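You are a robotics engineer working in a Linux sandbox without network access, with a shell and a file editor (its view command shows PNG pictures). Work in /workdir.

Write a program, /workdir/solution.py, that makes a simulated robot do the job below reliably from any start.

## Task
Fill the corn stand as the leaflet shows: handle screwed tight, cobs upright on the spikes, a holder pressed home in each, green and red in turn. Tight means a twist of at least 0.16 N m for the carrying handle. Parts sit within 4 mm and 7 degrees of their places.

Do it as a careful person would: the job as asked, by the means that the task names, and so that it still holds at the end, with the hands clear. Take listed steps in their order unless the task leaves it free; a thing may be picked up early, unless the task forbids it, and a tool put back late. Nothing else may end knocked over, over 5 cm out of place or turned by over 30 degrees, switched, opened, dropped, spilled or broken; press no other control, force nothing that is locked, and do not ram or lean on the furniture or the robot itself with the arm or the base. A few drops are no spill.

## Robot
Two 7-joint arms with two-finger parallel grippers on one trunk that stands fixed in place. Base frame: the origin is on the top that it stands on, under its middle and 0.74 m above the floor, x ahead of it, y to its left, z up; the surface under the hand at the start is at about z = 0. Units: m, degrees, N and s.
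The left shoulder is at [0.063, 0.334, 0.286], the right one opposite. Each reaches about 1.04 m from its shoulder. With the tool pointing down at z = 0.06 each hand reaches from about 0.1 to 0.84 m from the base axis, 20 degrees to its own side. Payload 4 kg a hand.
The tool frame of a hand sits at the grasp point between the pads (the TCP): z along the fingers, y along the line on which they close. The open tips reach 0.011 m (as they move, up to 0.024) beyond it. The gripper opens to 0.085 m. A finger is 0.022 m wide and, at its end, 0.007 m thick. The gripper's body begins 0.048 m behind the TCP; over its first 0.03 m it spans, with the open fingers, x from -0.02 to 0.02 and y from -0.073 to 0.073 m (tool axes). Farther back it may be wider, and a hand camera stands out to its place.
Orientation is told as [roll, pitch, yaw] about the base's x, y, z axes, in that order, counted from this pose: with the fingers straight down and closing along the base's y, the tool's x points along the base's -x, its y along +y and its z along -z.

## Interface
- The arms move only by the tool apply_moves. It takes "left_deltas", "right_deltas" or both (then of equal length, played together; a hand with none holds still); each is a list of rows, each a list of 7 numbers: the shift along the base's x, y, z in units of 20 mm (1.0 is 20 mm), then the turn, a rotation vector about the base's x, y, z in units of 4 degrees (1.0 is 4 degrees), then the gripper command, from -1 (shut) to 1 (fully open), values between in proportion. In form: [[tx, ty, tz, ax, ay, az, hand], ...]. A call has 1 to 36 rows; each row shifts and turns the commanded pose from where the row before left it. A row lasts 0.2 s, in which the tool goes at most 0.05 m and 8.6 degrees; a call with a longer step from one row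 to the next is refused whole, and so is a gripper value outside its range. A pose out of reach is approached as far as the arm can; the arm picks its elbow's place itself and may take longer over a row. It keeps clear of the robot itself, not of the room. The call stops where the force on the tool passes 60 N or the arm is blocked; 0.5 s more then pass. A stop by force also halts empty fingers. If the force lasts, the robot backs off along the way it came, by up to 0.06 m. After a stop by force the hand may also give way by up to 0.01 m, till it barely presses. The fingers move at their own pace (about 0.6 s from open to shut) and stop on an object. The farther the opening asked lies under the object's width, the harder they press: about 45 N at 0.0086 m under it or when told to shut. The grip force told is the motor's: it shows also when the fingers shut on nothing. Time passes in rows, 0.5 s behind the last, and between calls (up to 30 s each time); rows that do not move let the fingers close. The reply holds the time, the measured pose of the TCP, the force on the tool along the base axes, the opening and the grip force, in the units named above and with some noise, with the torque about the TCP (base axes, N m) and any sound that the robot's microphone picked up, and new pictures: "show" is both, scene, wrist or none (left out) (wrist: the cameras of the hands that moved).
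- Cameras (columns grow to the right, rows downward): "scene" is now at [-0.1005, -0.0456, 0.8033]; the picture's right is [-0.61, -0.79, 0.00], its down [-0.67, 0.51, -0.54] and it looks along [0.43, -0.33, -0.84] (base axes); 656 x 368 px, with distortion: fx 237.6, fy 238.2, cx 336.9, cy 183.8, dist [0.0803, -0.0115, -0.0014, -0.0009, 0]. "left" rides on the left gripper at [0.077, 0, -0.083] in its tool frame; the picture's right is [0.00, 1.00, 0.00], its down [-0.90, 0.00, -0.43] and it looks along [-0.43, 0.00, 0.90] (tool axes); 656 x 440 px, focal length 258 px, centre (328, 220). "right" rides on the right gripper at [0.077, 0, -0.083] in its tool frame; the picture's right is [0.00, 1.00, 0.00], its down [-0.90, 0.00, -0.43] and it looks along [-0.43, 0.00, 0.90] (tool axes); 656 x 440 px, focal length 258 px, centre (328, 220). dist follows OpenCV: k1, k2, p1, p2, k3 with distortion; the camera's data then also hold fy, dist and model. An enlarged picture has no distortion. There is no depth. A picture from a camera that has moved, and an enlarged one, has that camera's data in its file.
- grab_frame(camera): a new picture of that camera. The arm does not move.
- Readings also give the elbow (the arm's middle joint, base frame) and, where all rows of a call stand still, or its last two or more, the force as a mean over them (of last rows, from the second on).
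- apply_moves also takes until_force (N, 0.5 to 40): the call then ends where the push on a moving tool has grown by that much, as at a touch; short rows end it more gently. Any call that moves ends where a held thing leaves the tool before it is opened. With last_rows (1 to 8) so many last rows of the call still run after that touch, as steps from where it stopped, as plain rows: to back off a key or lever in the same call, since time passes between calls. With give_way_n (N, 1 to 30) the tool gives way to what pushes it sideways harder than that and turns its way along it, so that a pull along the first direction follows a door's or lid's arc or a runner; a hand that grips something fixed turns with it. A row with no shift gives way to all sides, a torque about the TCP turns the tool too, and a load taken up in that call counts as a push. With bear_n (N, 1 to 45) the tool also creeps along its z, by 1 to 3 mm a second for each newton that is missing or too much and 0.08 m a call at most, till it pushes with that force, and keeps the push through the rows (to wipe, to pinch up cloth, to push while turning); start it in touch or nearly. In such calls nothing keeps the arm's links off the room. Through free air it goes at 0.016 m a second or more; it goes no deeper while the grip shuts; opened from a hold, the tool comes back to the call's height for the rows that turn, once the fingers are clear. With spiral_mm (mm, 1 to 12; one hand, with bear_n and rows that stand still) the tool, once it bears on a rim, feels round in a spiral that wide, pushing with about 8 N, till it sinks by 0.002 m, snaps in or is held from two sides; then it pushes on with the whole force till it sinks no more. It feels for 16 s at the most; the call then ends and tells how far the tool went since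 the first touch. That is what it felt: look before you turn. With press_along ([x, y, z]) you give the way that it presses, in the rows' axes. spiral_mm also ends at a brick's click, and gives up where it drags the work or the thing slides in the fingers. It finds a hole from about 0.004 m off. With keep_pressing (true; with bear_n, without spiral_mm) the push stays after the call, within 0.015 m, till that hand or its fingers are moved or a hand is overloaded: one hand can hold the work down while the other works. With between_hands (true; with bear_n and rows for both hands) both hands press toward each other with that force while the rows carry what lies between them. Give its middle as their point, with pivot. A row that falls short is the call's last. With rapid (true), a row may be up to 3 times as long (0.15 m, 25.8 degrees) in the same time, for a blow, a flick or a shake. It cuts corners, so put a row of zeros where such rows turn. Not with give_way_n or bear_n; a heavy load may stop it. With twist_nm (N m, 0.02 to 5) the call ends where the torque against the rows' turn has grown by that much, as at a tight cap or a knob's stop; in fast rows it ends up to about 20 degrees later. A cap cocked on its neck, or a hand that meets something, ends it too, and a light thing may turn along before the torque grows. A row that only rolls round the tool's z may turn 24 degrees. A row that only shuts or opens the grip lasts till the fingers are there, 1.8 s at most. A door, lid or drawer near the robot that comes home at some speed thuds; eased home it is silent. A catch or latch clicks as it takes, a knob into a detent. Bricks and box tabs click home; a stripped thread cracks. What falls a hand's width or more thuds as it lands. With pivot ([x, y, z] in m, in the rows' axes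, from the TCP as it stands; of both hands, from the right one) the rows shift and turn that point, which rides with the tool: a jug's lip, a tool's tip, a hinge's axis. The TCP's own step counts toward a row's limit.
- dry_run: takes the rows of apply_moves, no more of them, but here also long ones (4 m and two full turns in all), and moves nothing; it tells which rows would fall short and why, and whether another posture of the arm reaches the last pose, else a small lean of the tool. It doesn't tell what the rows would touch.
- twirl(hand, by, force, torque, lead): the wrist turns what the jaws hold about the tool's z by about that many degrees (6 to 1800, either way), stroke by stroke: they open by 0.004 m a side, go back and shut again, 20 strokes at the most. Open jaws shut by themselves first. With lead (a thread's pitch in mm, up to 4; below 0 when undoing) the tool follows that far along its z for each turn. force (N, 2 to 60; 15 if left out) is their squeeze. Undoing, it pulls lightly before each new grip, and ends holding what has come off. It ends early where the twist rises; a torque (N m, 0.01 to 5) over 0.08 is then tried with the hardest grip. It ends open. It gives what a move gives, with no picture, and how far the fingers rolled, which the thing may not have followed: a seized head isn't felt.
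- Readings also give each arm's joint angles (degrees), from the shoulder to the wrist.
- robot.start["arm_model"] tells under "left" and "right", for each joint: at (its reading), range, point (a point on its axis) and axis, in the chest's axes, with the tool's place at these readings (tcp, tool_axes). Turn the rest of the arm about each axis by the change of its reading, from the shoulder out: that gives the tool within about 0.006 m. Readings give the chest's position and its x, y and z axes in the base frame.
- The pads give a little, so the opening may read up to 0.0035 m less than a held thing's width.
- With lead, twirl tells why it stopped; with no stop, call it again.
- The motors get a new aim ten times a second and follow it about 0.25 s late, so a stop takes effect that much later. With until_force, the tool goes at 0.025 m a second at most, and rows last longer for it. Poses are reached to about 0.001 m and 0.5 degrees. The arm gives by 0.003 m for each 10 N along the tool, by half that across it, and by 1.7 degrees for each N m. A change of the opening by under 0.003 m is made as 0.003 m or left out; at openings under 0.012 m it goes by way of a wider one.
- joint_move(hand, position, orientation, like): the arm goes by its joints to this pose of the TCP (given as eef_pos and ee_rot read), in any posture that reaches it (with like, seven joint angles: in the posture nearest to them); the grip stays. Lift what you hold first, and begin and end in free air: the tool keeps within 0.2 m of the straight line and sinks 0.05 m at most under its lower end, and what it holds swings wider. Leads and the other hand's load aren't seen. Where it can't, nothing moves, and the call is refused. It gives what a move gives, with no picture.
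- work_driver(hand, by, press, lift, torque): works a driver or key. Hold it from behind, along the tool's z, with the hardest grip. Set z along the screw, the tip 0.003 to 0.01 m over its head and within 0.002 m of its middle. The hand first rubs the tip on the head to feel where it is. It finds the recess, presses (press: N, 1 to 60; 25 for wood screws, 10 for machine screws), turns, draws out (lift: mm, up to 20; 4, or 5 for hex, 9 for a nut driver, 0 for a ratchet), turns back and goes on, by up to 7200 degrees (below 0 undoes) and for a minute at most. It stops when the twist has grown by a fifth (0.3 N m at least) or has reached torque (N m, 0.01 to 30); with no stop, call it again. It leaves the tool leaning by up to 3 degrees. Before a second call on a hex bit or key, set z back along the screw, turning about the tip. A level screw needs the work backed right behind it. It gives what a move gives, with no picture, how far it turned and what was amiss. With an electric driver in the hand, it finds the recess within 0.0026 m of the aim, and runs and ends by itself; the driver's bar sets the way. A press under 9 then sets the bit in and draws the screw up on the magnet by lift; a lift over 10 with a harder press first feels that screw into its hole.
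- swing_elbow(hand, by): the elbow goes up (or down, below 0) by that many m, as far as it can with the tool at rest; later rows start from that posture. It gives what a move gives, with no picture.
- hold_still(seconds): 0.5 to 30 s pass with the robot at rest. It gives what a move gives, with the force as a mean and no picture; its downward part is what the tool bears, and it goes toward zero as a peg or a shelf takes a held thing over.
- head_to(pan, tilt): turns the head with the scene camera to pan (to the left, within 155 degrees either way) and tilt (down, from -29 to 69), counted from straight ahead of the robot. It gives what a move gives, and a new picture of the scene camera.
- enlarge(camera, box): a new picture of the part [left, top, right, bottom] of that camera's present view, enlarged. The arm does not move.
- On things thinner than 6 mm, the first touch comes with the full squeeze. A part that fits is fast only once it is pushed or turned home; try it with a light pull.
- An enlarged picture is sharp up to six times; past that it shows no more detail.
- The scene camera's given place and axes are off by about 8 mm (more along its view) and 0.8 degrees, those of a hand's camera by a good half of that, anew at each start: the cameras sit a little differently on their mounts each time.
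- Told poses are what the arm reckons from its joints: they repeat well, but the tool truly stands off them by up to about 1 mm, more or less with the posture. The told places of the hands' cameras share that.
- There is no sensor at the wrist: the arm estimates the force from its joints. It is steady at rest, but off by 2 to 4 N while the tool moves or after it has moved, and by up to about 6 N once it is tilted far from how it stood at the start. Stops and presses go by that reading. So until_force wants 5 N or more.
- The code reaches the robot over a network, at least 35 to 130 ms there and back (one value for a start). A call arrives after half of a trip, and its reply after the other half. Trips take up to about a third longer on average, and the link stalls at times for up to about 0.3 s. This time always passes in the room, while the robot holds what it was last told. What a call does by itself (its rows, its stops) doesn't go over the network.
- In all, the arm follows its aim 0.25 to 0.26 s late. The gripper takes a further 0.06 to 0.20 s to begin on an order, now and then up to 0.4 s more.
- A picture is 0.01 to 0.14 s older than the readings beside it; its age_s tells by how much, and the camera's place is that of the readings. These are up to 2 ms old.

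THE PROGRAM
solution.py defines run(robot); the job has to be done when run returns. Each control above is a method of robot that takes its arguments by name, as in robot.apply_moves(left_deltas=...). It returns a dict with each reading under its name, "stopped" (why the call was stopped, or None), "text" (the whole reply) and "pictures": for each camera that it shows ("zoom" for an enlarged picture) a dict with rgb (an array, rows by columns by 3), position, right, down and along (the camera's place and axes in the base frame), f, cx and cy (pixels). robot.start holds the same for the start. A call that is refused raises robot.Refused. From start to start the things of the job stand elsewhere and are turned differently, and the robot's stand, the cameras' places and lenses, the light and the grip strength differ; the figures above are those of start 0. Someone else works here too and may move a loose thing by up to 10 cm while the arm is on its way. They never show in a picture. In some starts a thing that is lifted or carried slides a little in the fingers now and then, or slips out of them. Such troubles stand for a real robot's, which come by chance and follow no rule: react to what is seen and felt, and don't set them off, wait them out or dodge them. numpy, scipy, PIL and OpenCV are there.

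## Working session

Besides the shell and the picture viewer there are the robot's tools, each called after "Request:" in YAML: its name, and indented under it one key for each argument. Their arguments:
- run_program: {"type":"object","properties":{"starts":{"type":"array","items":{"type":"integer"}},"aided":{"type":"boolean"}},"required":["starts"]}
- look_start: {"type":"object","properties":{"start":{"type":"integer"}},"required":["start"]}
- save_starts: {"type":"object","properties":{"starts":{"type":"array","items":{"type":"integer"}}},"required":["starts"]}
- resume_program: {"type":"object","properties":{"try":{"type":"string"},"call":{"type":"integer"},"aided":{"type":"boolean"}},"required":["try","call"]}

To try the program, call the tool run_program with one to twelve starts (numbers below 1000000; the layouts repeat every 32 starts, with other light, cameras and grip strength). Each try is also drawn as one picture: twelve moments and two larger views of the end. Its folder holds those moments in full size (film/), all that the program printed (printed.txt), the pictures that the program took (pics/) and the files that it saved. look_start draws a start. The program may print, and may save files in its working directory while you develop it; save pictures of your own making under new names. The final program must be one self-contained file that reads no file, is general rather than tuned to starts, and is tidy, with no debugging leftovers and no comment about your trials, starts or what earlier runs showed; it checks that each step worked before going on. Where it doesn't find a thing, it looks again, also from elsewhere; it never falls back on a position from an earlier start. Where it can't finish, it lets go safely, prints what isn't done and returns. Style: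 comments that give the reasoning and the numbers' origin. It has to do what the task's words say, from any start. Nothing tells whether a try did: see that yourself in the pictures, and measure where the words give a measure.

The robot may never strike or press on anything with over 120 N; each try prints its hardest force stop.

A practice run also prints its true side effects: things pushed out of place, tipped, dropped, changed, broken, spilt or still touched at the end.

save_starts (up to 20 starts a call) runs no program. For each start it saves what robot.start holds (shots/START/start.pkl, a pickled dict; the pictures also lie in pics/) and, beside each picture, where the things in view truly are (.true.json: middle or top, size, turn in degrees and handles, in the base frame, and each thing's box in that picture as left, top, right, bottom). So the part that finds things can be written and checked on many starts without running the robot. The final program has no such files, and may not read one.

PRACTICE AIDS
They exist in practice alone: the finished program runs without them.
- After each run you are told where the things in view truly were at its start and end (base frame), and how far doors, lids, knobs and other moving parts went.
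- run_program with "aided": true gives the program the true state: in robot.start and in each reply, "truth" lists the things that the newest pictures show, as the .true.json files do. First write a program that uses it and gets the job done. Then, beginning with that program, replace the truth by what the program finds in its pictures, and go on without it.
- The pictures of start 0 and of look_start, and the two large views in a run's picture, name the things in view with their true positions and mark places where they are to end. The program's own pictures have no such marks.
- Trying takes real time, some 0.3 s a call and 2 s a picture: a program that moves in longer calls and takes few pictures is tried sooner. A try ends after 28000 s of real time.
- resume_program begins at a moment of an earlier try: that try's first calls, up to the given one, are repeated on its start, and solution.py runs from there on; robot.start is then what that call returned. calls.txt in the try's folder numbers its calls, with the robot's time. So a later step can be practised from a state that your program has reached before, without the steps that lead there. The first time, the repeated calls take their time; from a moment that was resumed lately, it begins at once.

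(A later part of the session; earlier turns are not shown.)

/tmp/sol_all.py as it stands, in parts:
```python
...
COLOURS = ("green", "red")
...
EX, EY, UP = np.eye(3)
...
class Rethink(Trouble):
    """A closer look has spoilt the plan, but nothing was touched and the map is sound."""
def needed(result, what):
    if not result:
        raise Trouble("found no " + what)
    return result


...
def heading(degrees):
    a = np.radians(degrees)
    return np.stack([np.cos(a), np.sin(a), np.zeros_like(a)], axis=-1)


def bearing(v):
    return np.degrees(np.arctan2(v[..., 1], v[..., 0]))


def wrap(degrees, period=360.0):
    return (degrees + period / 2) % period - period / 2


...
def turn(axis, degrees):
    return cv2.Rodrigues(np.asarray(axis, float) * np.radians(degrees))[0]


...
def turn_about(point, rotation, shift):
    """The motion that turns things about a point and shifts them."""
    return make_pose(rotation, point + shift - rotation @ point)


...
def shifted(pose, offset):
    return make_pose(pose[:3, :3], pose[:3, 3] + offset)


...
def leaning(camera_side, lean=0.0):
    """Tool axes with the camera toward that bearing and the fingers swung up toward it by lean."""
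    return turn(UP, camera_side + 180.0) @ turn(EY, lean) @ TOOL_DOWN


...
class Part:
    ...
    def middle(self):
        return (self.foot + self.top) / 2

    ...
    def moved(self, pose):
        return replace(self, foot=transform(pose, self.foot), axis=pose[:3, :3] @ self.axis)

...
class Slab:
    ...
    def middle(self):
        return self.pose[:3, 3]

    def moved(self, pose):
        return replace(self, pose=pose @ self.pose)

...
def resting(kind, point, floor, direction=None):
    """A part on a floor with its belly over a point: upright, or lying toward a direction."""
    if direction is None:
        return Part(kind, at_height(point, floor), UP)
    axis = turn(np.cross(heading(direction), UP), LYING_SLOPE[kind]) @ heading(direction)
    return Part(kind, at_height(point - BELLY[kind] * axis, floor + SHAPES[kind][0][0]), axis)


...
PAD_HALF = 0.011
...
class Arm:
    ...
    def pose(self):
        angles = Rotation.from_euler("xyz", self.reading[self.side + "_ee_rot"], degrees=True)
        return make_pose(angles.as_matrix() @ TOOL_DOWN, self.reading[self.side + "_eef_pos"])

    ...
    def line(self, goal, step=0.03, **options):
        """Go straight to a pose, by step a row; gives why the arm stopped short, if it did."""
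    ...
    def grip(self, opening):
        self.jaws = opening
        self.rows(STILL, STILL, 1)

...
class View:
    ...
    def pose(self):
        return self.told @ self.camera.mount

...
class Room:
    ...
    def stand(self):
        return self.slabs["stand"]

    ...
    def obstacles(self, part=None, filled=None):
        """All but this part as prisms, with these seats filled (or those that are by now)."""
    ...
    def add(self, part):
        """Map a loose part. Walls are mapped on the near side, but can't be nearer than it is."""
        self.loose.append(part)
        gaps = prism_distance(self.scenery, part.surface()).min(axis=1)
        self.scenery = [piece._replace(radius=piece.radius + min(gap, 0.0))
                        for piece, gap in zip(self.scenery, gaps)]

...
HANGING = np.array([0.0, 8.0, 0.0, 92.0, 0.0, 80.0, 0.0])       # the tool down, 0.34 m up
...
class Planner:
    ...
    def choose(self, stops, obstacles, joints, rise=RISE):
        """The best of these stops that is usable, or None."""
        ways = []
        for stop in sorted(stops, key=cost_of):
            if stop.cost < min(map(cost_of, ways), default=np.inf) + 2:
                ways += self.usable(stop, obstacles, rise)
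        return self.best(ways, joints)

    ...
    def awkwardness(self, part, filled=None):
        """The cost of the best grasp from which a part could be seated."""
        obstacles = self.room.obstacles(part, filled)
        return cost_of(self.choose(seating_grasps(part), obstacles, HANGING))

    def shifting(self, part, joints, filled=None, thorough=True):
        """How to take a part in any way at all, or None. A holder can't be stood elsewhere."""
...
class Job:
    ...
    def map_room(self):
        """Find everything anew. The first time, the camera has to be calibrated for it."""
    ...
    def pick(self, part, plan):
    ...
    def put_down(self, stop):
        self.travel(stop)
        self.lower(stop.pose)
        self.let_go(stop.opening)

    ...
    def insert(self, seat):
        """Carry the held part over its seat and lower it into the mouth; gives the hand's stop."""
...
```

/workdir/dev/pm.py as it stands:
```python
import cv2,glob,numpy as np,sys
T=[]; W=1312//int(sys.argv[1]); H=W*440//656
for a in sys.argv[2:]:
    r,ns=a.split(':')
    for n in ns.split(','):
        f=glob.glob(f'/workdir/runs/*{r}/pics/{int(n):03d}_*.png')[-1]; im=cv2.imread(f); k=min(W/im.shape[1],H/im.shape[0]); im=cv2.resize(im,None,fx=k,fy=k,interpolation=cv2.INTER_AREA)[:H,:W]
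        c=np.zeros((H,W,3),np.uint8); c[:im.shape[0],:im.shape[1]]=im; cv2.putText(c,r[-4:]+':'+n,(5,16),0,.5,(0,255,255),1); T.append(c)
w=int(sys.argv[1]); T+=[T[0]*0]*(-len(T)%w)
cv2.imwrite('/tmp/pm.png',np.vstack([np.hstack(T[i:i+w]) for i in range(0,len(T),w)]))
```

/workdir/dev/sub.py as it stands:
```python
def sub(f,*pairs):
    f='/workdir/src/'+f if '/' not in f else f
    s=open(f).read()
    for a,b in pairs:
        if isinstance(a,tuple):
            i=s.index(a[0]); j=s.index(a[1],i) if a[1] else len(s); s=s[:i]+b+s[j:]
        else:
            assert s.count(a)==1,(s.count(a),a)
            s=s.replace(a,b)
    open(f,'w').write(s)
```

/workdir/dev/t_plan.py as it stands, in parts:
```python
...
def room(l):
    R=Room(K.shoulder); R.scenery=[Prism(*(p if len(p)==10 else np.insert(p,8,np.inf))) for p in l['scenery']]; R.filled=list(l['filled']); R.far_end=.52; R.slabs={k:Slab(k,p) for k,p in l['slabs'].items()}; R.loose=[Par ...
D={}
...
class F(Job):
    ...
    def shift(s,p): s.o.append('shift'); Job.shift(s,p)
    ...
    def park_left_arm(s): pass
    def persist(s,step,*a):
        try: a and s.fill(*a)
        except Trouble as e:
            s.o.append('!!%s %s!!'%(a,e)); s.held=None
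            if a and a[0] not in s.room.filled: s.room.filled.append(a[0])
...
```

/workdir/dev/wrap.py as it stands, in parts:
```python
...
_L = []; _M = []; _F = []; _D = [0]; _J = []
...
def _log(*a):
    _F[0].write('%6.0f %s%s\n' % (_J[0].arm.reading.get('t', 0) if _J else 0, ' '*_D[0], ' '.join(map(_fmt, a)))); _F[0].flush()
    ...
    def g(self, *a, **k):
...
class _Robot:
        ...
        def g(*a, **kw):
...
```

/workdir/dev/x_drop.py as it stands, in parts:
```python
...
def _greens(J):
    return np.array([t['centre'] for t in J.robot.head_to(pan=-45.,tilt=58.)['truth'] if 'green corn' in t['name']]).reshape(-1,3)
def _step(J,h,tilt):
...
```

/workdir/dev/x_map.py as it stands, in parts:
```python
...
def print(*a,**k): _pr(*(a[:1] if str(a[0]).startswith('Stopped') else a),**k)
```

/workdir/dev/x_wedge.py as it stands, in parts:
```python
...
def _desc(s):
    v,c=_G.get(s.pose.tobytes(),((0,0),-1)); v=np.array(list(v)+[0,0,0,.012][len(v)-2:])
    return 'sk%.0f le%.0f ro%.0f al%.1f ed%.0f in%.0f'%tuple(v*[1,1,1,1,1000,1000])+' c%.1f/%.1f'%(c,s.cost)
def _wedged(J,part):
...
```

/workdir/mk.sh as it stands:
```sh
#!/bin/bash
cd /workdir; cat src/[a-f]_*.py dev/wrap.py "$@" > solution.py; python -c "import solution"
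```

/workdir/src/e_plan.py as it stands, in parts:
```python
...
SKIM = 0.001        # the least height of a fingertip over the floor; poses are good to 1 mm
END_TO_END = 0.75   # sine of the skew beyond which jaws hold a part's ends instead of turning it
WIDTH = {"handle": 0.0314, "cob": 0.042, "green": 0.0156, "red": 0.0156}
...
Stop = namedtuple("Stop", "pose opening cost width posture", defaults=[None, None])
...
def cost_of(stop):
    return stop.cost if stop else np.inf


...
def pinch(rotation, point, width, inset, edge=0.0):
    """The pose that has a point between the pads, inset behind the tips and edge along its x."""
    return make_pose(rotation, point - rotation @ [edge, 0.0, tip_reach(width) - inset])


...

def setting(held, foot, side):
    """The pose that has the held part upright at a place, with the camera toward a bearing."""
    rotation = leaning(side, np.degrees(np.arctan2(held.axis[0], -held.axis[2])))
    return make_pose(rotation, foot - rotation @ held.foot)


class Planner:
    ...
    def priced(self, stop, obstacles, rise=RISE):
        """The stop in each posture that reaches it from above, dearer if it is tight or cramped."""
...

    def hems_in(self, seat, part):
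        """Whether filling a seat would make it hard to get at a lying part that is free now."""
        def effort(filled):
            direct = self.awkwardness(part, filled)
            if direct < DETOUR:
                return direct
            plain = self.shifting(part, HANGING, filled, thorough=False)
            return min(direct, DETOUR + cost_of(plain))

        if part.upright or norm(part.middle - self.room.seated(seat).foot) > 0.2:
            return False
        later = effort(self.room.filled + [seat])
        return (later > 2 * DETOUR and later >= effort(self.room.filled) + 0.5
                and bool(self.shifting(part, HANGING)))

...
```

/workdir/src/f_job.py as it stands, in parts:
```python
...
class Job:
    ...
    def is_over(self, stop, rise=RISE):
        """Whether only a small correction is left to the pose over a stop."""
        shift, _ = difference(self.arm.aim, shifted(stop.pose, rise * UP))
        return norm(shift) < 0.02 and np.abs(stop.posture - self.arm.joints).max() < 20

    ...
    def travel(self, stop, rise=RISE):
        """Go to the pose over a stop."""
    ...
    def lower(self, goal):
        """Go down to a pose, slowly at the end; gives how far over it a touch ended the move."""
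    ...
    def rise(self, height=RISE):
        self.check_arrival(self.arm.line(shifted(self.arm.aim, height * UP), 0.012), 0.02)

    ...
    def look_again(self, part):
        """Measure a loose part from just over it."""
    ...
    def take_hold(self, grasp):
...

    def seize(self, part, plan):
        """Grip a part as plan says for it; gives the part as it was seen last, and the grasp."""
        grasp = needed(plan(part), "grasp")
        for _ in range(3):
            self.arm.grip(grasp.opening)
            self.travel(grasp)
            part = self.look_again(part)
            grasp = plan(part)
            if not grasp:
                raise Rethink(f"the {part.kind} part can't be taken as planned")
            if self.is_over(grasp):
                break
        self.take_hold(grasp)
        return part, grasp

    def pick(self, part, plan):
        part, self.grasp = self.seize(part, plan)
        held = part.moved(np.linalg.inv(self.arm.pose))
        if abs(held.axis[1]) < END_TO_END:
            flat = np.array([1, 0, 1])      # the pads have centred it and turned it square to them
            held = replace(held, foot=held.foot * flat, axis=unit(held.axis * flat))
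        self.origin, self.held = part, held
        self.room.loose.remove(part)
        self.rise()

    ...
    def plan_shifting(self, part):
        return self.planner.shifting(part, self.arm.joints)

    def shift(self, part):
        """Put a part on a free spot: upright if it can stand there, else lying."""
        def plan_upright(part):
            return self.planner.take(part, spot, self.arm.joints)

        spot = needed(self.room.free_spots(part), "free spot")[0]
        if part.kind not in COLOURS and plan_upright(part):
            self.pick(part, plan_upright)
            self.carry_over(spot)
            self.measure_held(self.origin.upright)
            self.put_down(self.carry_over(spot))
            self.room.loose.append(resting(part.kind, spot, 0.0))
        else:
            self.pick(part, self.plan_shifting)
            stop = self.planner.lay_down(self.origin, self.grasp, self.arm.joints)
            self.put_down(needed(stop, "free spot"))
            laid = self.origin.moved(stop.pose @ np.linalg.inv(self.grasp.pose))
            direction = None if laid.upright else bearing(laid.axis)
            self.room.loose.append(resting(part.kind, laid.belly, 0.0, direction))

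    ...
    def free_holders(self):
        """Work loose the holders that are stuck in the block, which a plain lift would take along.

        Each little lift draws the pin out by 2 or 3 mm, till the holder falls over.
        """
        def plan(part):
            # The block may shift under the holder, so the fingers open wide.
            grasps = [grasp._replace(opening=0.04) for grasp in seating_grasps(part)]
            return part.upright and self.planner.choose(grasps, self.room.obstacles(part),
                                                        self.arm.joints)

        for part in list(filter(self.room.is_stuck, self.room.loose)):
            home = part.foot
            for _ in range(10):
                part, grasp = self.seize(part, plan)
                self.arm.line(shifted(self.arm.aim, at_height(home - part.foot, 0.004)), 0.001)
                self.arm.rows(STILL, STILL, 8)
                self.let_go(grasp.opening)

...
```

```bash
cd /workdir; grep -v -e ' fit ' -e travel -e PIC runs/042_start3026/log.txt | cut -c1-170 | head -60; python dev/pm.py 3 039_start3026:$(ls runs/039_start3026/pics | grep zoom.png | cut -c1-3 | awk '$1<594' | tail -1) 042_start3026:$(ls runs/042_start3026/pics | grep zoom.png | cut -d_ -f1 | sort -n | head -5 | tr '\n' ',' | sed 's/,$//')
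```

```text
  1230 >map_room
  1252  inspect_stand -> view stand([ 311.1 -369.8] -0.2 m0.49)
  1252    JM odd [  7. -20.   0. 131.   7.  61. -40.] [-75.   1.   0. 113.   8.  59. -49.] [-63.   1.  12. 113.   8.  59. -48.] dt 7.2 e 1.0
  1266  examine red([ 154.  -720.1   10.8] [ 0.948  0.295 -0.122] m0.60) -> red([ 155.  -720.2   10.8] [ 0.946  0.3   -0.122] m0.71)
  1266 map_room -> None
  1266       stand([ 311.1 -369.8] -0.2 m0.49)
  1266       tray([ 318.4 -119.6] 4.9 m0.83)
  1266       block([ 314.  -609.5] 0.5 m0.81)
  1266       green([ 456.3 -467.    10.8] [ 0.707 -0.697 -0.122] m0.75)
  1266       green([ 121.7 -728.    10.8] [ 0.16   0.98  -0.122] m0.74)
  1266       red([ 187.9 -254.1   10.8] [ 0.992  0.022 -0.122] m0.72)
  1266       red([ 155.  -720.2   10.8] [ 0.946  0.3   -0.122] m0.71)
  1266 >fill ('green', 2)
  1266  >shift red([ 187.9 -254.1   10.8] [ 0.992  0.022 -0.122] m0.72)
  1266   >pick red([ 187.9 -254.1   10.8] [ 0.992  0.022 -0.122] m0.72) plan_shifting
  1288     look_again red([ 187.9 -254.1   10.8] [ 0.992  0.022 -0.122] m0.72) -> red([ 190.2 -253.7   10.8] [ 0.993 -0.003 -0.122] m0.83)
  1300     lower [ 200.3 -249.1   24.2] -> 0.0006 at [ 200.5 -249.2   24.8] F [2. 0. 3.] op 57.2
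  1301    seize red([ 187.9 -254.1   10.8] [ 0.992  0.022 -0.122] m0.72) plan_shifting -> (Part(kind='red', foot=array([ 0.1902, -0.2537,  0.0108]), axis=array([ 0.9925, 
       [ 0.8509, -0.1419, -0.5059, -0.2491],
       [-0.511 ,  0.0006, -0.8596,  0.0242],
       [ 0.    ,  0.    ,  0.    ,  1.    ]]), opening=np.float64(0.05707991363657531), cost=np.float64(4.039808483576049), width=np.float64(0.05029999999999998), posture
  1303    rise -> None at [ 199.8 -249.1  114.1] F [ 2. -1. -1.] op 50.8
  1303   pick -> None held red([ 2.1 -9.6 15.2] [0.182 0.983 0.038] m0.83)
  1320    lower [ 325.  -815.4   24.7] -> 0.0005 at [ 324.8 -815.2   25.2] F [ 2. -0.  4.] op 50.8
  1324    rise -> None at [ 324.9 -816.   115. ] F [ 4.  2. -2.] op 57.2
  1324   put_down Stop([ 325.  -815.4   24.7] z[-0.07 -0.51 -0.86] cam82 op57 c0.3) -> None
  1324  shift -> None
  1324  >fetch ('green', 2)
  1324   >shift green([ 456.3 -467.    10.8] [ 0.707 -0.697 -0.122] m0.75)
  1324    >pick green([ 456.3 -467.    10.8] [ 0.707 -0.697 -0.122] m0.75) plan_shifting
  1331      look_again green([ 456.3 -467.    10.8] [ 0.707 -0.697 -0.122] m0.75) -> green([ 458.  -467.    10.8] [ 0.707 -0.697 -0.122] m0.77)
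  1338      lower [ 470.  -478.8   25. ] -> -0.0003 at [ 470.  -478.8   24.7] F [ 1. -0.  0.] op 28.1
  1339     seize green([ 456.3 -467.    10.8] [ 0.707 -0.697 -0.122] m0.75) plan_shifting -> (Part(kind='green', foot=array([ 0.458 , -0.467 ,  0.0108]), axis=array([ 0.7
       [-0.7022, -0.7119,  0.    , -0.4788],
       [ 0.    ,  0.    , -1.    ,  0.025 ],
       [ 0.    ,  0.    ,  0.    ,  1.    ]]), opening=np.float64(0.02844561774458148), cost=np.float64(0.04427753707165606), width=np.float64(0.0156), posture=array([-19
  1342     rise -> None at [ 470.1 -479.   114.2] F [ 0. -2. -3.] op 15.1
  1342    pick -> None held green([-16.9   0.   13.9] [ 0.992 -0.     0.124] m0.77)
  1354     lower [ 212.1 -796.    25.5] -> -0.0004 at [ 211.8 -795.8   25.1] F [2. 0. 1.] op 15.1
  1357     rise -> None at [ 212.  -796.4  114.5] F [ 1. -1. -1.] op 28.9
  1357    put_down Stop([ 212.1 -796.    25.5] z[ 0.  0. -1.] cam-165 op28 c0.3) -> None
  1357   shift -> None
  1357   >pick green([ 228.4 -791.5   10.8] [-0.957 -0.263 -0.122] m0.00) plan
  1362     look_again green([ 228.4 -791.5   10.8] [-0.957 -0.263 -0.122] m0.00) -> green([ 227.3 -791.7   10.8] [-0.959 -0.258 -0.122] m0.80)
  1370     lower [ 198.  -799.6   27. ] -> -0.0003 at [ 197.8 -799.8   26.7] F [ 1. -2.  0.] op 31.6
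  1371    seize green([ 228.4 -791.5   10.8] [-0.957 -0.263 -0.122] m0.00) plan -> (Part(kind='green', foot=array([ 0.2273, -0.7917,  0.0108]), axis=array([-0.9585, -0.25
       [-0.2126,  0.9657,  0.1488, -0.7996],
       [-0.5736,  0.    , -0.8192,  0.027 ],
       [ 0.    ,  0.    ,  0.    ,  1.    ]]), opening=0.0316, cost=np.float64(1.381601969067862), width=0.0156, posture=array([-93.7033,  43.8012,   0.    ,  90.3638, -3
  1373    rise -> None at [ 197.7 -799.1  116.3] F [ 1. -1. -3.] op 15.7
  1373   pick -> None held green([-16.1   0.   30.5] [ 0.884  0.    -0.468] m0.80)
  1373  fetch -> None
  1373  >insert ('green', 2)
  1382   stand_in_place -> True
  1382   measure_held False -> None held green([-16.1   0.   30.5] [ 0.884  0.    -0.468] m0.80)
  1389   lower [ 317.9 -273.5  104.4] -> 0.0005 at [ 317.8 -273.4  104.9] F [2. 1. 2.] op 15.7
  1389  insert -> Stop([ 317.9 -273.5  104.4] z[-0.3  -0.83 -0.47] cam-110 op26 c1.1)
  1404  press range(15, 46, 6) -> None at [ 318.2 -273.7   79.6] F [2. 0. 1.] op 15.1
  1407  rise -> None at [ 317.7 -273.5  169.6] F [ 2. -2. -0.] op 25.7
  1407 !fill Trouble("the green holder didn't snap home")
```

View /tmp/pm.png

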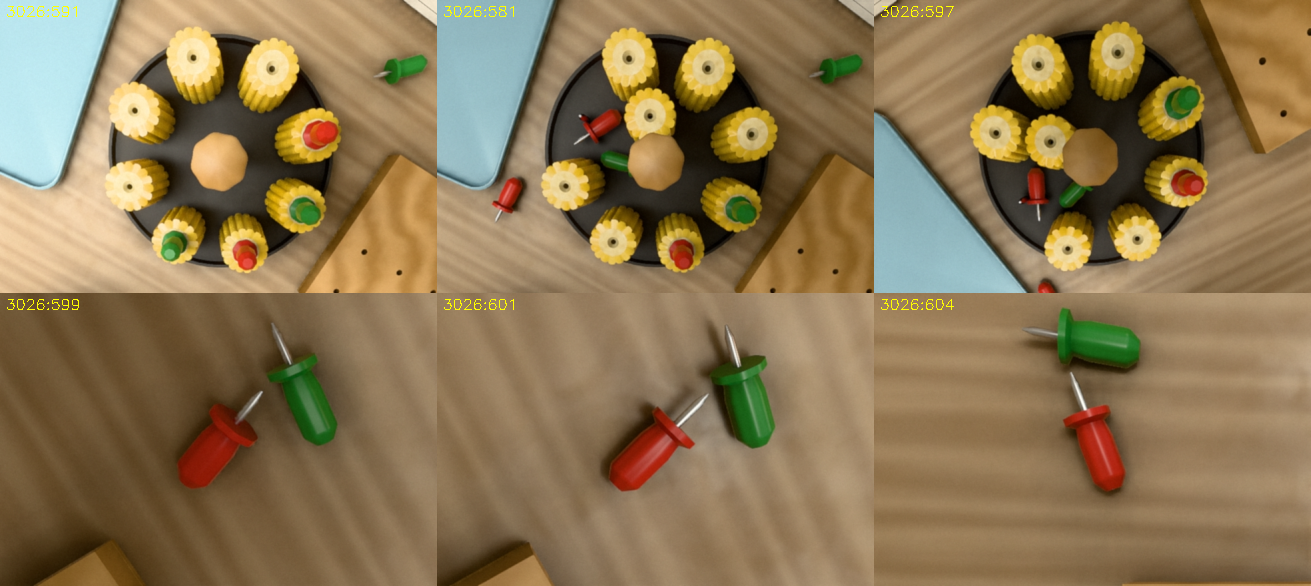

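```bash
cd /workdir; cat > dev/x_wall.py <<'E'
import os
_rng=np.random.default_rng(int(os.getcwd().split('start')[-1]) if 'start' in os.getcwd() else 0)
_G={}; _sg=shifting_grasp
def shifting_grasp(part,*v):
    s=_sg(part,*v)
    if s: _G[s.pose.tobytes()]=(v,s.cost)
    return s
def _desc(s):
    v,c=_G.get(s.pose.tobytes(),((0,0),-1)); v=np.array(list(v)+[0,0,0,.012][len(v)-2:])
    return 'sk%.0f le%.0f ro%.0f al%.1f ed%.0f in%.0f'%tuple(v*[1,1,1,1,1000,1000])+' c%.1f/%.1f'%(c,s.cost)
def _put(J):
    R=J.room; part=min([p for p in R.loose if p.kind=='green'],key=lambda p:min(J.planner.awkwardness(p),50))
    y=-.939 if R.stand.middle[1]>-.47 else -1.139
    for i in range(8):
        p=resting('green',np.array([_rng.uniform(.1,.35),y-.001,0]),0.,_rng.choice([-5,185]))
        R.loose.remove(part); R.add(p); J.planner.knacks=[]; g=J.planner.shifting(p,HANGING); R.loose[-1]=part
        if not g: continue
        def plan(cur):
            m=turn_about(p.belly,turn(UP,bearing(cur.axis)-bearing(p.axis)),cur.belly-p.belly)
            return J.planner.choose([g._replace(pose=m@g.pose,cost=0)],R.obstacles(cur),J.arm.joints)
        if plan(part): break
    J.pick(part,plan); _log('PUT',p,_desc(g),J.arm.opening); J.put_down(g); J.planner.knacks=[]; J.map_room()
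def _get(J):
    R=J.room; part=min([p for p in R.loose if p.kind=='green'],key=lambda p:p.middle[1])
    T=[t for l in _L[-14:] for t in l['truth'] or [] if 'green corn' in t['name']]; t=min(T,key=lambda t:t['centre'][1]); _log('TRUE',t['centre'].__str__(),t['tilt'],part)
    J.shift(part); _log('GOT',J.origin,_desc(J.grasp))
def _work(J):
    J.park_left_arm()
    for i in range(5):
        J.persist(lambda:_put(J)); J.persist(lambda:_get(J))
Job.work=_work
E
./mk.sh dev/x_wall.py; python - <<'E'
import sys; sys.path.insert(0,'/workdir/dev')
from t_plan import *
print([(k,round(R.stand.middle[1],2),round(R.scenery[4].y+1,3)) for k,R in sorted(D.items())][:12])
E
```

```text
[(0, np.float64(-0.38), np.float64(-0.937)), (1, np.float64(-0.57), np.float64(-1.141)), (2, np.float64(-0.37), np.float64(-0.934)), (3, np.float64(-0.57), np.float64(-1.132)), (4, np.float64(-0.37), np.float64(-0.937)), (5, np.float64(-0.63), np.float64(-1.33)), (6, np.float64(-0.57), np.float64(-1.138)), (7, np.float64(-0.57), np.float64(-1.138)), (8, np.float64(-0.37), np.float64(-0.937)), (9, np.float64(-0.57), np.float64(-1.138)), (10, np.float64(-0.58), np.float64(-1.129)), (11, np.float64(-0.57), np.float64(-1.147))]
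```

Request:
run_program:
  starts: [4,18]
  aided: true

```text
start 4: the program ran to its end; ended at 1288 s after 448 calls; force stops 0; side effects: none; picture: runs/043_start4/film.png
truly, at the start (base frame, m): corn stand middle [0.308, -0.366, 0.02], turned -90.0 degrees; corn cob middle [0.277, -0.06, 0.038], turned -88.0 degrees; corn cob middle [0.28, -0.128, 0.038], turned -48.0 degrees; corn cob middle [0.283, -0.196, 0.038], turned -8.0 degrees; corn cob middle [0.359, -0.057, 0.038], turned 32.0 degrees; corn cob middle [0.365, -0.192, 0.038], turned 72.0 degrees; corn cob middle [0.441, -0.053, 0.038], turned 112.0 degrees; corn cob middle [0.444, -0.121, 0.038], turned 152.0 degrees; corn cob middle [0.447, -0.189, 0.038], turned -168.0 degrees; carrying handle middle [0.37, -0.61, 0.101], turned 90.0 degrees; green corn holder middle [0.467, -0.532, 0.01], turned -89.0 degrees; green corn holder middle [0.475, -0.393, 0.01], turned 179.0 degrees; green corn holder middle [0.376, -0.773, 0.01], turned -126.0 degrees; red corn holder middle [0.305, -0.542, 0.033], turned 90.0 degrees; red corn holder middle [0.239, -0.811, 0.01], turned -110.0 degrees; red corn holder middle [0.09, -0.717, 0.01], turned 148.0 degrees
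truly, at the end (base frame, m): corn stand middle [0.308, -0.366, 0.02], turned -90.0 degrees; corn cob middle [0.277, -0.06, 0.038], turned -88.0 degrees; corn cob middle [0.28, -0.128, 0.038], turned -48.0 degrees; corn cob middle [0.283, -0.196, 0.038], turned -8.0 degrees; corn cob middle [0.359, -0.057, 0.038], turned 32.0 degrees; corn cob middle [0.365, -0.192, 0.038], turned 72.0 degrees; corn cob middle [0.441, -0.053, 0.038], turned 112.0 degrees; corn cob middle [0.444, -0.121, 0.038], turned 152.0 degrees; corn cob middle [0.447, -0.189, 0.038], turned -168.0 degrees; carrying handle middle [0.37, -0.61, 0.101], turned 90.0 degrees; green corn holder middle [0.467, -0.532, 0.01], turned -89.0 degrees; green corn holder middle [0.31, -0.94, 0.008], turned -169.0 degrees; green corn holder middle [0.376, -0.773, 0.01], turned -126.0 degrees; green corn holder middle [0.178, -0.549, 0.01], turned 164.0 degrees; red corn holder middle [0.305, -0.542, 0.033], turned 90.0 degrees; red corn holder middle [0.239, -0.811, 0.01], turned -110.0 degrees
Trouble: found no grasp
Trouble: found no grasp
Trouble: found no grasp
Trouble: found no grasp
Trouble: found no grasp
Trouble: found no grasp
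Trouble: found no grasp
Trouble: found no grasp
Trouble: found no grasp
Trouble: the green part can't be taken as planned
Trouble: found no grasp
Trouble: the green part can't be taken as planned
Trouble: found no grasp
Trouble: the green part can't be taken as planned
Trouble: found no grasp
Trouble: the green part can't be taken as planned
Trouble: found no grasp
Trouble: the green part can't be taken as planned
Trouble: found no grasp
Stopped, as a step has failed ten times. Not done: handle, cob part on spike 1, cob part on spike 2, cob part on spike 3, cob part on spike 4, cob part on spike 5, cob part on spike 6, cob part on spike 7, cob part on spike 8, green part on spike 1, red part on spike 2, green part on spike 3, red part on spike 4, green part on spike 5, red part on spike 6, green part on spike 7, red part on spike 8
t 1288 cpu 543 pics 184

start 18: the program ran to its end; ended at 561 s after 213 calls; force stops 0; side effects: none; picture: runs/043_start18/film.png
truly, at the start (base frame, m): corn stand middle [0.31, -0.37, 0.02], turned -90.0 degrees; corn cob middle [0.231, -0.059, 0.038], turned -85.0 degrees; corn cob middle [0.237, -0.126, 0.038], turned -45.0 degrees; corn cob middle [0.243, -0.194, 0.038], turned -5.0 degrees; corn cob middle [0.313, -0.052, 0.038], turned 35.0 degrees; corn cob middle [0.324, -0.187, 0.038], turned 75.0 degrees; corn cob middle [0.394, -0.045, 0.038], turned 115.0 degrees; corn cob middle [0.4, -0.112, 0.038], turned 155.0 degrees; corn cob middle [0.406, -0.18, 0.038], turned -165.0 degrees; carrying handle middle [0.37, -0.61, 0.101], turned 90.0 degrees; green corn holder middle [0.473, -0.675, 0.01], turned -45.0 degrees; green corn holder middle [0.125, -0.72, 0.01], turned 135.0 degrees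; green corn holder middle [0.464, -0.473, 0.01], turned -98.0 degrees; green corn holder middle [0.074, -0.566, 0.01], turned -147.0 degrees; red corn holder middle [0.277, -0.497, 0.01], turned -38.0 degrees; red corn holder middle [0.267, -0.787, 0.01], turned -79.0 degrees
truly, at the end (base frame, m): corn stand middle [0.31, -0.37, 0.02], turned -90.0 degrees; corn cob middle [0.231, -0.059, 0.038], turned -85.0 degrees; corn cob middle [0.237, -0.126, 0.038], turned -45.0 degrees; corn cob middle [0.243, -0.194, 0.038], turned -5.0 degrees; corn cob middle [0.313, -0.052, 0.038], turned 35.0 degrees; corn cob middle [0.324, -0.187, 0.038], turned 75.0 degrees; corn cob middle [0.394, -0.045, 0.038], turned 115.0 degrees; corn cob middle [0.4, -0.112, 0.038], turned 155.0 degrees; corn cob middle [0.406, -0.18, 0.038], turned -165.0 degrees; carrying handle middle [0.37, -0.61, 0.101], turned 90.0 degrees; green corn holder middle [0.473, -0.675, 0.01], turned -45.0 degrees; green corn holder middle [0.125, -0.72, 0.01], turned 135.0 degrees; green corn holder middle [0.464, -0.473, 0.01], turned -98.0 degrees; green corn holder middle [0.193, -0.94, 0.008], turned -50.0 degrees; red corn holder middle [0.277, -0.497, 0.01], turned -38.0 degrees; red corn holder middle [0.166, -0.573, 0.01], turned -2.0 degrees
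Trouble: the green part can't be taken as planned
Trouble: found no grasp
Trouble: the green part can't be taken as planned
Trouble: found no grasp
Trouble: the green part can't be taken as planned
Trouble: found no grasp
Trouble: the green part can't be taken as planned
Trouble: found no grasp
Trouble: the green part can't be taken as planned
Trouble: found no grasp
Stopped, as a step has failed ten times. Not done: handle, cob part on spike 1, cob part on spike 2, cob part on spike 3, cob part on spike 4, cob part on spike 5, cob part on spike 6, cob part on spike 7, cob part on spike 8, green part on spike 1, red part on spike 2, green part on spike 3, red part on spike 4, green part on spike 5, red part on spike 6, green part on spike 7, red part on spike 8
t 560 cpu 140 pics 84
```

```bash
cd /workdir; cat runs/043_*/log.txt | grep -e PUT -e TRUE -e GOT -e '!shift' | cut -c1-150
```

```text
    87 PUT green([ 183.  -938.5   10.8] [ 0.989 -0.087 -0.122] m0.00) sk95 le-27 ro1 al0.1 ed-10 in12 c7.6/10.1 0.0512
   130 TRUE [0.193, -0.94, 0.008] 105 green([ 184.1 -937.7   10.8] [ 0.991 -0.052 -0.122] m0.79)
   173 !shift Rethink("the green part can't be taken as planned")
   173 TRUE [0.193, -0.94, 0.008] 105 green([ 183.8 -937.6   11.4] [ 0.952 -0.126 -0.281] m0.69)
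   173 !shift Trouble('found no grasp')
   233 TRUE [0.193, -0.94, 0.008] 105 green([ 184.2 -937.9   10.8] [ 0.99  -0.065 -0.122] m0.79)
   273 !shift Rethink("the green part can't be taken as planned")
   273 TRUE [0.193, -0.94, 0.008] 105 green([ 183.7 -938.2   10.9] [ 0.958 -0.11  -0.266] m0.66)
   273 !shift Trouble('found no grasp')
   326 TRUE [0.193, -0.94, 0.008] 105 green([ 184.1 -938.    10.8] [ 0.992 -0.035 -0.122] m0.79)
   366 !shift Rethink("the green part can't be taken as planned")
   366 TRUE [0.193, -0.94, 0.008] 105 green([ 183.9 -937.4   12. ] [ 0.951 -0.126 -0.281] m0.69)
   366 !shift Trouble('found no grasp')
   423 TRUE [0.193, -0.94, 0.008] 105 green([ 184.1 -938.1   10.8] [ 0.99  -0.068 -0.122] m0.79)
   461 !shift Rethink("the green part can't be taken as planned")
   461 TRUE [0.193, -0.94, 0.008] 105 green([ 183.7 -937.7   11.4] [ 0.952 -0.124 -0.281] m0.69)
   461 !shift Trouble('found no grasp')
   506 TRUE [0.193, -0.94, 0.008] 105 green([ 184.1 -938.    10.8] [ 0.992 -0.035 -0.122] m0.79)
   549 !shift Rethink("the green part can't be taken as planned")
   549 TRUE [0.193, -0.94, 0.008] 105 green([ 183.8 -937.6   11.7] [ 0.952 -0.126 -0.281] m0.66)
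   549 !shift Trouble('found no grasp')
   825 PUT green([ 319.9 -938.5   10.8] [-0.989 -0.087 -0.122] m0.00) sk265 le-27 ro-1 al0.0 ed-6 in8 c6.3/10.4 0.0507
   895 TRUE [0.31, -0.94, 0.008] 106 green([ 319.2 -937.2   10.8] [-0.992 -0.035 -0.122] m0.77)
   935 !shift Rethink("the green part can't be taken as planned")
   935 TRUE [0.31, -0.94, 0.008] 106 green([ 319.3 -938.4   10.5] [-0.952 -0.123 -0.281] m0.72)
   935 !shift Trouble('found no grasp')
   974 TRUE [0.31, -0.94, 0.008] 106 green([ 319.7 -937.3   10.8] [-0.99  -0.068 -0.122] m0.78)
  1008 !shift Rethink("the green part can't be taken as planned")
  1008 TRUE [0.31, -0.94, 0.008] 106 green([ 319.1 -938.4   10.6] [-0.957 -0.118 -0.267] m0.71)
  1008 !shift Trouble('found no grasp')
  1059 TRUE [0.31, -0.94, 0.008] 106 green([ 318.9 -937.3   10.8] [-0.991 -0.046 -0.122] m0.79)
  1098 !shift Rethink("the green part can't be taken as planned")
  1098 TRUE [0.31, -0.94, 0.008] 106 green([ 319.3 -937.9   11.4] [-0.947 -0.127 -0.296] m0.74)
  1098 !shift Trouble('found no grasp')
  1142 TRUE [0.31, -0.94, 0.008] 106 green([ 319.5 -937.3   10.8] [-0.991 -0.063 -0.122] m0.79)
  1174 !shift Rethink("the green part can't be taken as planned")
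  1174 TRUE [0.31, -0.94, 0.008] 106 green([ 319.2 -938.3   10.5] [-0.951 -0.126 -0.281] m0.74)
  1174 !shift Trouble('found no grasp')
  1239 TRUE [0.31, -0.94, 0.008] 106 green([ 319.3 -937.2   10.8] [-0.991 -0.057 -0.122] m0.79)
  1275 !shift Rethink("the green part can't be taken as planned")
  1275 TRUE [0.31, -0.94, 0.008] 106 green([ 319.2 -938.3   10.5] [-0.952 -0.126 -0.281] m0.73)
  1275 !shift Trouble('found no grasp')
```

```bash
cd /workdir; python - <<'E'
import sys; sys.path.insert(0,'dev')
from sub import sub
s=open('src/e_plan.py').read(); i=s.index('def shifting_grasp'); j=s.index('def setting')
open('dev/sg_flats.py','w').write(s[i:j].replace('def shifting_grasp','def _sg_flats'))
o=open('dev/src_bak_d/e_plan.py').read(); open('src/e_plan.py','w').write(s[:i]+o[o.index('def shifting_grasp'):o.index('def setting')]+s[j:])
sub('e_plan.py',('''    def hems_in(self, seat, part):''','''    def rolling(self, part, joints):
        """How to put the shut fingertips on a lying part's widest ring, from its free side."""
        ring, stops = part.foot if part.kind in COLOURS else part.belly, []
        for side, lean in itertools.product((90, -90), range(25, 41, 3)):
            rotation = leaning(bearing(part.axis) + side, -lean)
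            touch = pinch(rotation, ring - part.radius * rotation[:, 2], 0.0, 0.0, ROLL - PAD_HALF)
            stops.append(Stop(touch, 0.0, lean / 10))
        return not part.upright and self.choose(stops, self.room.obstacles(part), joints)

    def hems_in(self, seat, part):'''),
('''END_TO_END = 0.75 ''','''ROLL = 0.014        # how far a part can roll under a fingertip that has to keep off a wall
END_TO_END = 0.75 '''))
sub('f_job.py',(('''    def seize(self, part, plan):''','''        held = part.moved(np.linalg.inv(self.arm.pose))'''),
'''    def approach(self, part, plan):
        """Go over a part as plan says for it; gives the part as it was seen last, and the grasp."""
        grasp = needed(plan(part), "grasp")
        for _ in range(3):
            self.arm.grip(grasp.opening)
            self.travel(grasp)
            part = self.look_again(part)
            grasp = plan(part)
            if not grasp:
                raise Rethink(f"the {part.kind} part can't be taken as planned")
            if self.is_over(grasp):
                break
        return part, grasp

    def roll_free(self, part):
        """Roll a part that the jaws can't get round, as by a wall, a little way into the open."""
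        part, touch = self.approach(part, self.plan_rolling)
        self.travel(touch)
        # Aimed 3 mm into the part, the arm's give bears on it with about 10 N.
        self.lower(shifted(touch.pose, -0.003 * UP))
        face = touch.pose[:3, 0]
        self.arm.line(shifted(self.arm.aim, ROLL * (face + heading(bearing(face)))), 0.002)
        self.rise()
        self.map_room()

    def pick(self, part, plan):
        part, self.grasp = self.approach(part, plan)
        self.take_hold(self.grasp)
'''),
('''                part, grasp = self.seize(part, plan)
''','''                part, grasp = self.approach(part, plan)
                self.take_hold(grasp)
'''),
('''    def shift(self, part):''','''    def plan_rolling(self, part):
        return self.planner.rolling(part, self.arm.joints)

    def shift(self, part):'''))
s=open('dev/wrap.py').read().replace("'seize'","'roll_free'"); open('dev/wrap.py','w').write(s)
E
cat > dev/x_wall.py <<'E'
import os
_rng=np.random.default_rng(int(os.getcwd().split('start')[-1]) if 'start' in os.getcwd() else 0)
def _put(J):
    R=J.room; y=-.939 if R.stand.middle[1]>-.47 else -1.139; d=_rng.choice([-5,185]); v=(95 if d<0 else 265,-28,0,0,-.006,.008)
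    def plan(cur): return J.planner.choose([_sg_flats(cur,*v)._replace(cost=0)],R.obstacles(cur),J.arm.joints)
    G=[p for p in R.loose if p.kind=='green']; part=min(G,key=lambda p:cost_of(plan(p)))
    p=resting('green',np.array([_rng.uniform(.1,.35),y-.001,0]),0.,d); R.add(p); R.loose.remove(p)
    g=_sg_flats(p,*v); g=min(J.planner.priced(g,R.obstacles()),key=cost_of)
    J.pick(part,plan); _log('PUT',p); J.put_down(g); J.planner.knacks=[]; J.map_room()
def _get(J):
    for i in range(4):
        R=J.room; part=min([p for p in R.loose if p.kind=='green'],key=lambda p:p.middle[1])
        T=[t for l in [l for l in _L if l['tag']=='survey'][-6:] for t in l['truth'] or [] if 'green corn' in t['name']]; t=min(T,key=lambda t:t['centre'][1]); g=J.plan_shifting(part); _log('TRUE',t['centre'].__str__(),t['tilt'],part,cost_of(g))
        if g: break
        J.roll_free(part)
    J.shift(part); _log('GOT',J.origin)
def _work(J):
    J.park_left_arm()
    for i in range(4):
        J.persist(lambda:_put(J)); J.persist(lambda:_get(J))
Job.work=_work
E
./mk.sh dev/sg_flats.py dev/x_wall.py
```

```text
(no output)
```

Request:
run_program:
  starts: [4,18]
  aided: true

```text
start 4: the program ran to its end; ended at 809 s after 340 calls; force stops 0; side effects: none; picture: runs/044_start4/film.png
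truly, at the start (base frame, m): corn stand middle [0.308, -0.366, 0.02], turned -90.0 degrees; corn cob middle [0.277, -0.06, 0.038], turned -88.0 degrees; corn cob middle [0.28, -0.128, 0.038], turned -48.0 degrees; corn cob middle [0.283, -0.196, 0.038], turned -8.0 degrees; corn cob middle [0.359, -0.057, 0.038], turned 32.0 degrees; corn cob middle [0.365, -0.192, 0.038], turned 72.0 degrees; corn cob middle [0.441, -0.053, 0.038], turned 112.0 degrees; corn cob middle [0.444, -0.121, 0.038], turned 152.0 degrees; corn cob middle [0.447, -0.189, 0.038], turned -168.0 degrees; carrying handle middle [0.37, -0.61, 0.101], turned 90.0 degrees; green corn holder middle [0.467, -0.532, 0.01], turned -89.0 degrees; green corn holder middle [0.475, -0.393, 0.01], turned 179.0 degrees; green corn holder middle [0.376, -0.773, 0.01], turned -126.0 degrees; red corn holder middle [0.305, -0.542, 0.033], turned 90.0 degrees; red corn holder middle [0.239, -0.811, 0.01], turned -110.0 degrees; red corn holder middle [0.09, -0.717, 0.01], turned 148.0 degrees
truly, at the end (base frame, m): corn stand middle [0.308, -0.366, 0.02], turned -90.0 degrees; corn cob middle [0.277, -0.06, 0.038], turned -88.0 degrees; corn cob middle [0.28, -0.128, 0.038], turned -48.0 degrees; corn cob middle [0.283, -0.196, 0.038], turned -8.0 degrees; corn cob middle [0.359, -0.057, 0.038], turned 32.0 degrees; corn cob middle [0.365, -0.192, 0.038], turned 72.0 degrees; corn cob middle [0.441, -0.053, 0.038], turned 112.0 degrees; corn cob middle [0.444, -0.121, 0.038], turned 152.0 degrees; corn cob middle [0.447, -0.189, 0.038], turned -168.0 degrees; carrying handle middle [0.37, -0.61, 0.101], turned 90.0 degrees; green corn holder middle [0.467, -0.532, 0.01], turned -89.0 degrees; green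 corn holder middle [0.234, -0.939, 0.008], turned -151.0 degrees; green corn holder middle [0.376, -0.773, 0.01], turned -126.0 degrees; red corn holder middle [0.305, -0.542, 0.033], turned 90.0 degrees; red corn holder middle [0.239, -0.811, 0.01], turned -110.0 degrees; red corn holder middle [0.09, -0.717, 0.01], turned 148.0 degrees
Trouble: the green part can't be taken as planned
Trouble: found no grasp
Trouble: the green part can't be taken as planned
Trouble: found no grasp
Trouble: the green part can't be taken as planned
Trouble: found no grasp
Trouble: the green part can't be taken as planned
Trouble: found no grasp
Trouble: the green part can't be taken as planned
Trouble: found no grasp
Stopped, as a step has failed ten times. Not done: handle, cob part on spike 1, cob part on spike 2, cob part on spike 3, cob part on spike 4, cob part on spike 5, cob part on spike 6, cob part on spike 7, cob part on spike 8, green part on spike 1, red part on spike 2, green part on spike 3, red part on spike 4, green part on spike 5, red part on spike 6, green part on spike 7, red part on spike 8
t 809 cpu 142 pics 129

start 18: the program ran to its end; ended at 600 s after 276 calls; force stops 0; side effects: none; picture: runs/044_start18/film.png
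truly, at the start (base frame, m): corn stand middle [0.31, -0.37, 0.02], turned -90.0 degrees; corn cob middle [0.231, -0.059, 0.038], turned -85.0 degrees; corn cob middle [0.237, -0.126, 0.038], turned -45.0 degrees; corn cob middle [0.243, -0.194, 0.038], turned -5.0 degrees; corn cob middle [0.313, -0.052, 0.038], turned 35.0 degrees; corn cob middle [0.324, -0.187, 0.038], turned 75.0 degrees; corn cob middle [0.394, -0.045, 0.038], turned 115.0 degrees; corn cob middle [0.4, -0.112, 0.038], turned 155.0 degrees; corn cob middle [0.406, -0.18, 0.038], turned -165.0 degrees; carrying handle middle [0.37, -0.61, 0.101], turned 90.0 degrees; green corn holder middle [0.473, -0.675, 0.01], turned -45.0 degrees; green corn holder middle [0.125, -0.72, 0.01], turned 135.0 degrees; green corn holder middle [0.464, -0.473, 0.01], turned -98.0 degrees; green corn holder middle [0.074, -0.566, 0.01], turned -147.0 degrees; red corn holder middle [0.277, -0.497, 0.01], turned -38.0 degrees; red corn holder middle [0.267, -0.787, 0.01], turned -79.0 degrees
truly, at the end (base frame, m): corn stand middle [0.31, -0.37, 0.02], turned -90.0 degrees; corn cob middle [0.231, -0.059, 0.038], turned -85.0 degrees; corn cob middle [0.237, -0.126, 0.038], turned -45.0 degrees; corn cob middle [0.243, -0.194, 0.038], turned -5.0 degrees; corn cob middle [0.313, -0.052, 0.038], turned 35.0 degrees; corn cob middle [0.324, -0.187, 0.038], turned 75.0 degrees; corn cob middle [0.394, -0.045, 0.038], turned 115.0 degrees; corn cob middle [0.4, -0.112, 0.038], turned 155.0 degrees; corn cob middle [0.406, -0.18, 0.038], turned -165.0 degrees; carrying handle middle [0.37, -0.61, 0.101], turned 90.0 degrees; green corn holder middle [0.149, -0.746, 0.01], turned -96.0 degrees; green corn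 holder middle [0.287, -0.94, 0.008], turned -149.0 degrees; green corn holder middle [0.464, -0.473, 0.01], turned -98.0 degrees; green corn holder middle [0.074, -0.566, 0.01], turned -147.0 degrees; red corn holder middle [0.277, -0.497, 0.01], turned -38.0 degrees; red corn holder middle [0.166, -0.573, 0.01], turned -2.0 degrees
Trouble: found no grasp
Traceback (most recent call last):
  File "solution.py", line 2049, in persist
    return step(*seats)
  File "solution.py", line 2225, in <lambda>
    J.persist(lambda:_put(J)); J.persist(lambda:_get(J))
                     ~~~~^^^
  File "solution.py", line 2213, in _put
    g=_sg_flats(p,*v); g=min(J.planner.priced(g,R.obstacles()),key=cost_of)
                         ~~~^^^^^^^^^^^^^^^^^^^^^^^^^^^^^^^^^^^^^^^^^^^^^^^
ValueError: min() iterable argument is empty
t 600 cpu 101 pics 92
```

```bash
cd /workdir; cat runs/044_*/log.txt | grep -e PUT -e TRUE -e GOT -e '!shift' -e '!roll' | cut -c1-130 | head -40
```

```text
    82 PUT green([ 296.2 -938.5   10.8] [-0.989 -0.087 -0.122] m0.00)
   123 TRUE [0.287, -0.94, 0.008] 105 green([ 293.9 -937.6   10.8] [-0.99  -0.068 -0.122] m0.79) inf
   202 TRUE [0.287, -0.939, 0.008] 106 green([ 293.5 -937.5   10.8] [-0.99  -0.065 -0.122] m0.78) inf
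   281 TRUE [0.287, -0.939, 0.009] 106 green([ 293.7 -937.3   10.8] [-0.99  -0.068 -0.122] m0.78) inf
   360 TRUE [0.287, -0.939, 0.008] 106 green([ 293.9 -937.7   10.8] [-0.991 -0.052 -0.122] m0.78) inf
   440 !shift Trouble('found no grasp')
   472 TRUE [0.287, -0.94, 0.008] 106 green([ 293.9 -938.2   10.8] [-0.992 -0.03  -0.122] m0.77) inf
   563 TRUE [0.287, -0.94, 0.008] 106 green([ 472.5 -667.    10.8] [-0.146 -0.982 -0.122] m0.82) 0.0000
   600 GOT green([ 473.5 -666.6   10.8] [-0.14  -0.983 -0.122] m0.80)
    89 PUT green([ 244.6 -938.5   10.8] [-0.989 -0.087 -0.122] m0.00)
   141 TRUE [0.234, -0.94, 0.008] 106 green([ 243.5 -937.4   10.8] [-0.991 -0.052 -0.122] m0.77) inf
   234 TRUE [0.235, -0.94, 0.008] 106 green([ 243.5 -937.2   10.8] [-0.991 -0.049 -0.122] m0.78) inf
   328 TRUE [0.235, -0.94, 0.008] 106 green([ 243.9 -937.    10.8] [-0.991 -0.063 -0.122] m0.79) inf
   422 TRUE [0.234, -0.939, 0.008] 106 green([ 243.2 -937.3   10.8] [-0.991 -0.063 -0.122] m0.79) inf
   458 !roll_free Rethink("the green part can't be taken as planned")
   458 TRUE [0.234, -0.939, 0.008] 106 green([ 243.5 -937.8   10.8] [-0.945 -0.139 -0.295] m0.70) inf
   458 !roll_free Trouble('found no grasp')
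   492 TRUE [0.234, -0.939, 0.008] 106 green([ 243.8 -936.9   10.8] [-0.989 -0.082 -0.122] m0.78) inf
   530 !roll_free Rethink("the green part can't be taken as planned")
   530 TRUE [0.234, -0.939, 0.008] 106 green([ 243.7 -937.6   11.1] [-0.945 -0.14  -0.295] m0.65) inf
   530 !roll_free Trouble('found no grasp')
   577 TRUE [0.234, -0.939, 0.008] 106 green([ 243.2 -937.2   10.8] [-0.99  -0.065 -0.122] m0.79) inf
   613 !roll_free Rethink("the green part can't be taken as planned")
   613 TRUE [0.234, -0.939, 0.008] 106 green([ 243.6 -937.8   10.8] [-0.946 -0.138 -0.294] m0.65) inf
   613 !roll_free Trouble('found no grasp')
   653 TRUE [0.234, -0.939, 0.008] 106 green([ 243.8 -937.1   10.8] [-0.989 -0.079 -0.122] m0.78) inf
   699 !roll_free Rethink("the green part can't be taken as planned")
   699 TRUE [0.234, -0.939, 0.008] 106 green([ 243.4 -937.9    9.9] [-0.945 -0.14  -0.295] m0.73) inf
   699 !roll_free Trouble('found no grasp')
   758 TRUE [0.234, -0.939, 0.008] 106 green([ 243.9 -936.8   10.8] [-0.99  -0.068 -0.122] m0.79) inf
   800 !roll_free Rethink("the green part can't be taken as planned")
   800 TRUE [0.234, -0.939, 0.008] 106 green([ 243.4 -937.6   11.1] [-0.945 -0.141 -0.295] m0.74) inf
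   800 !roll_free Trouble('found no grasp')
```

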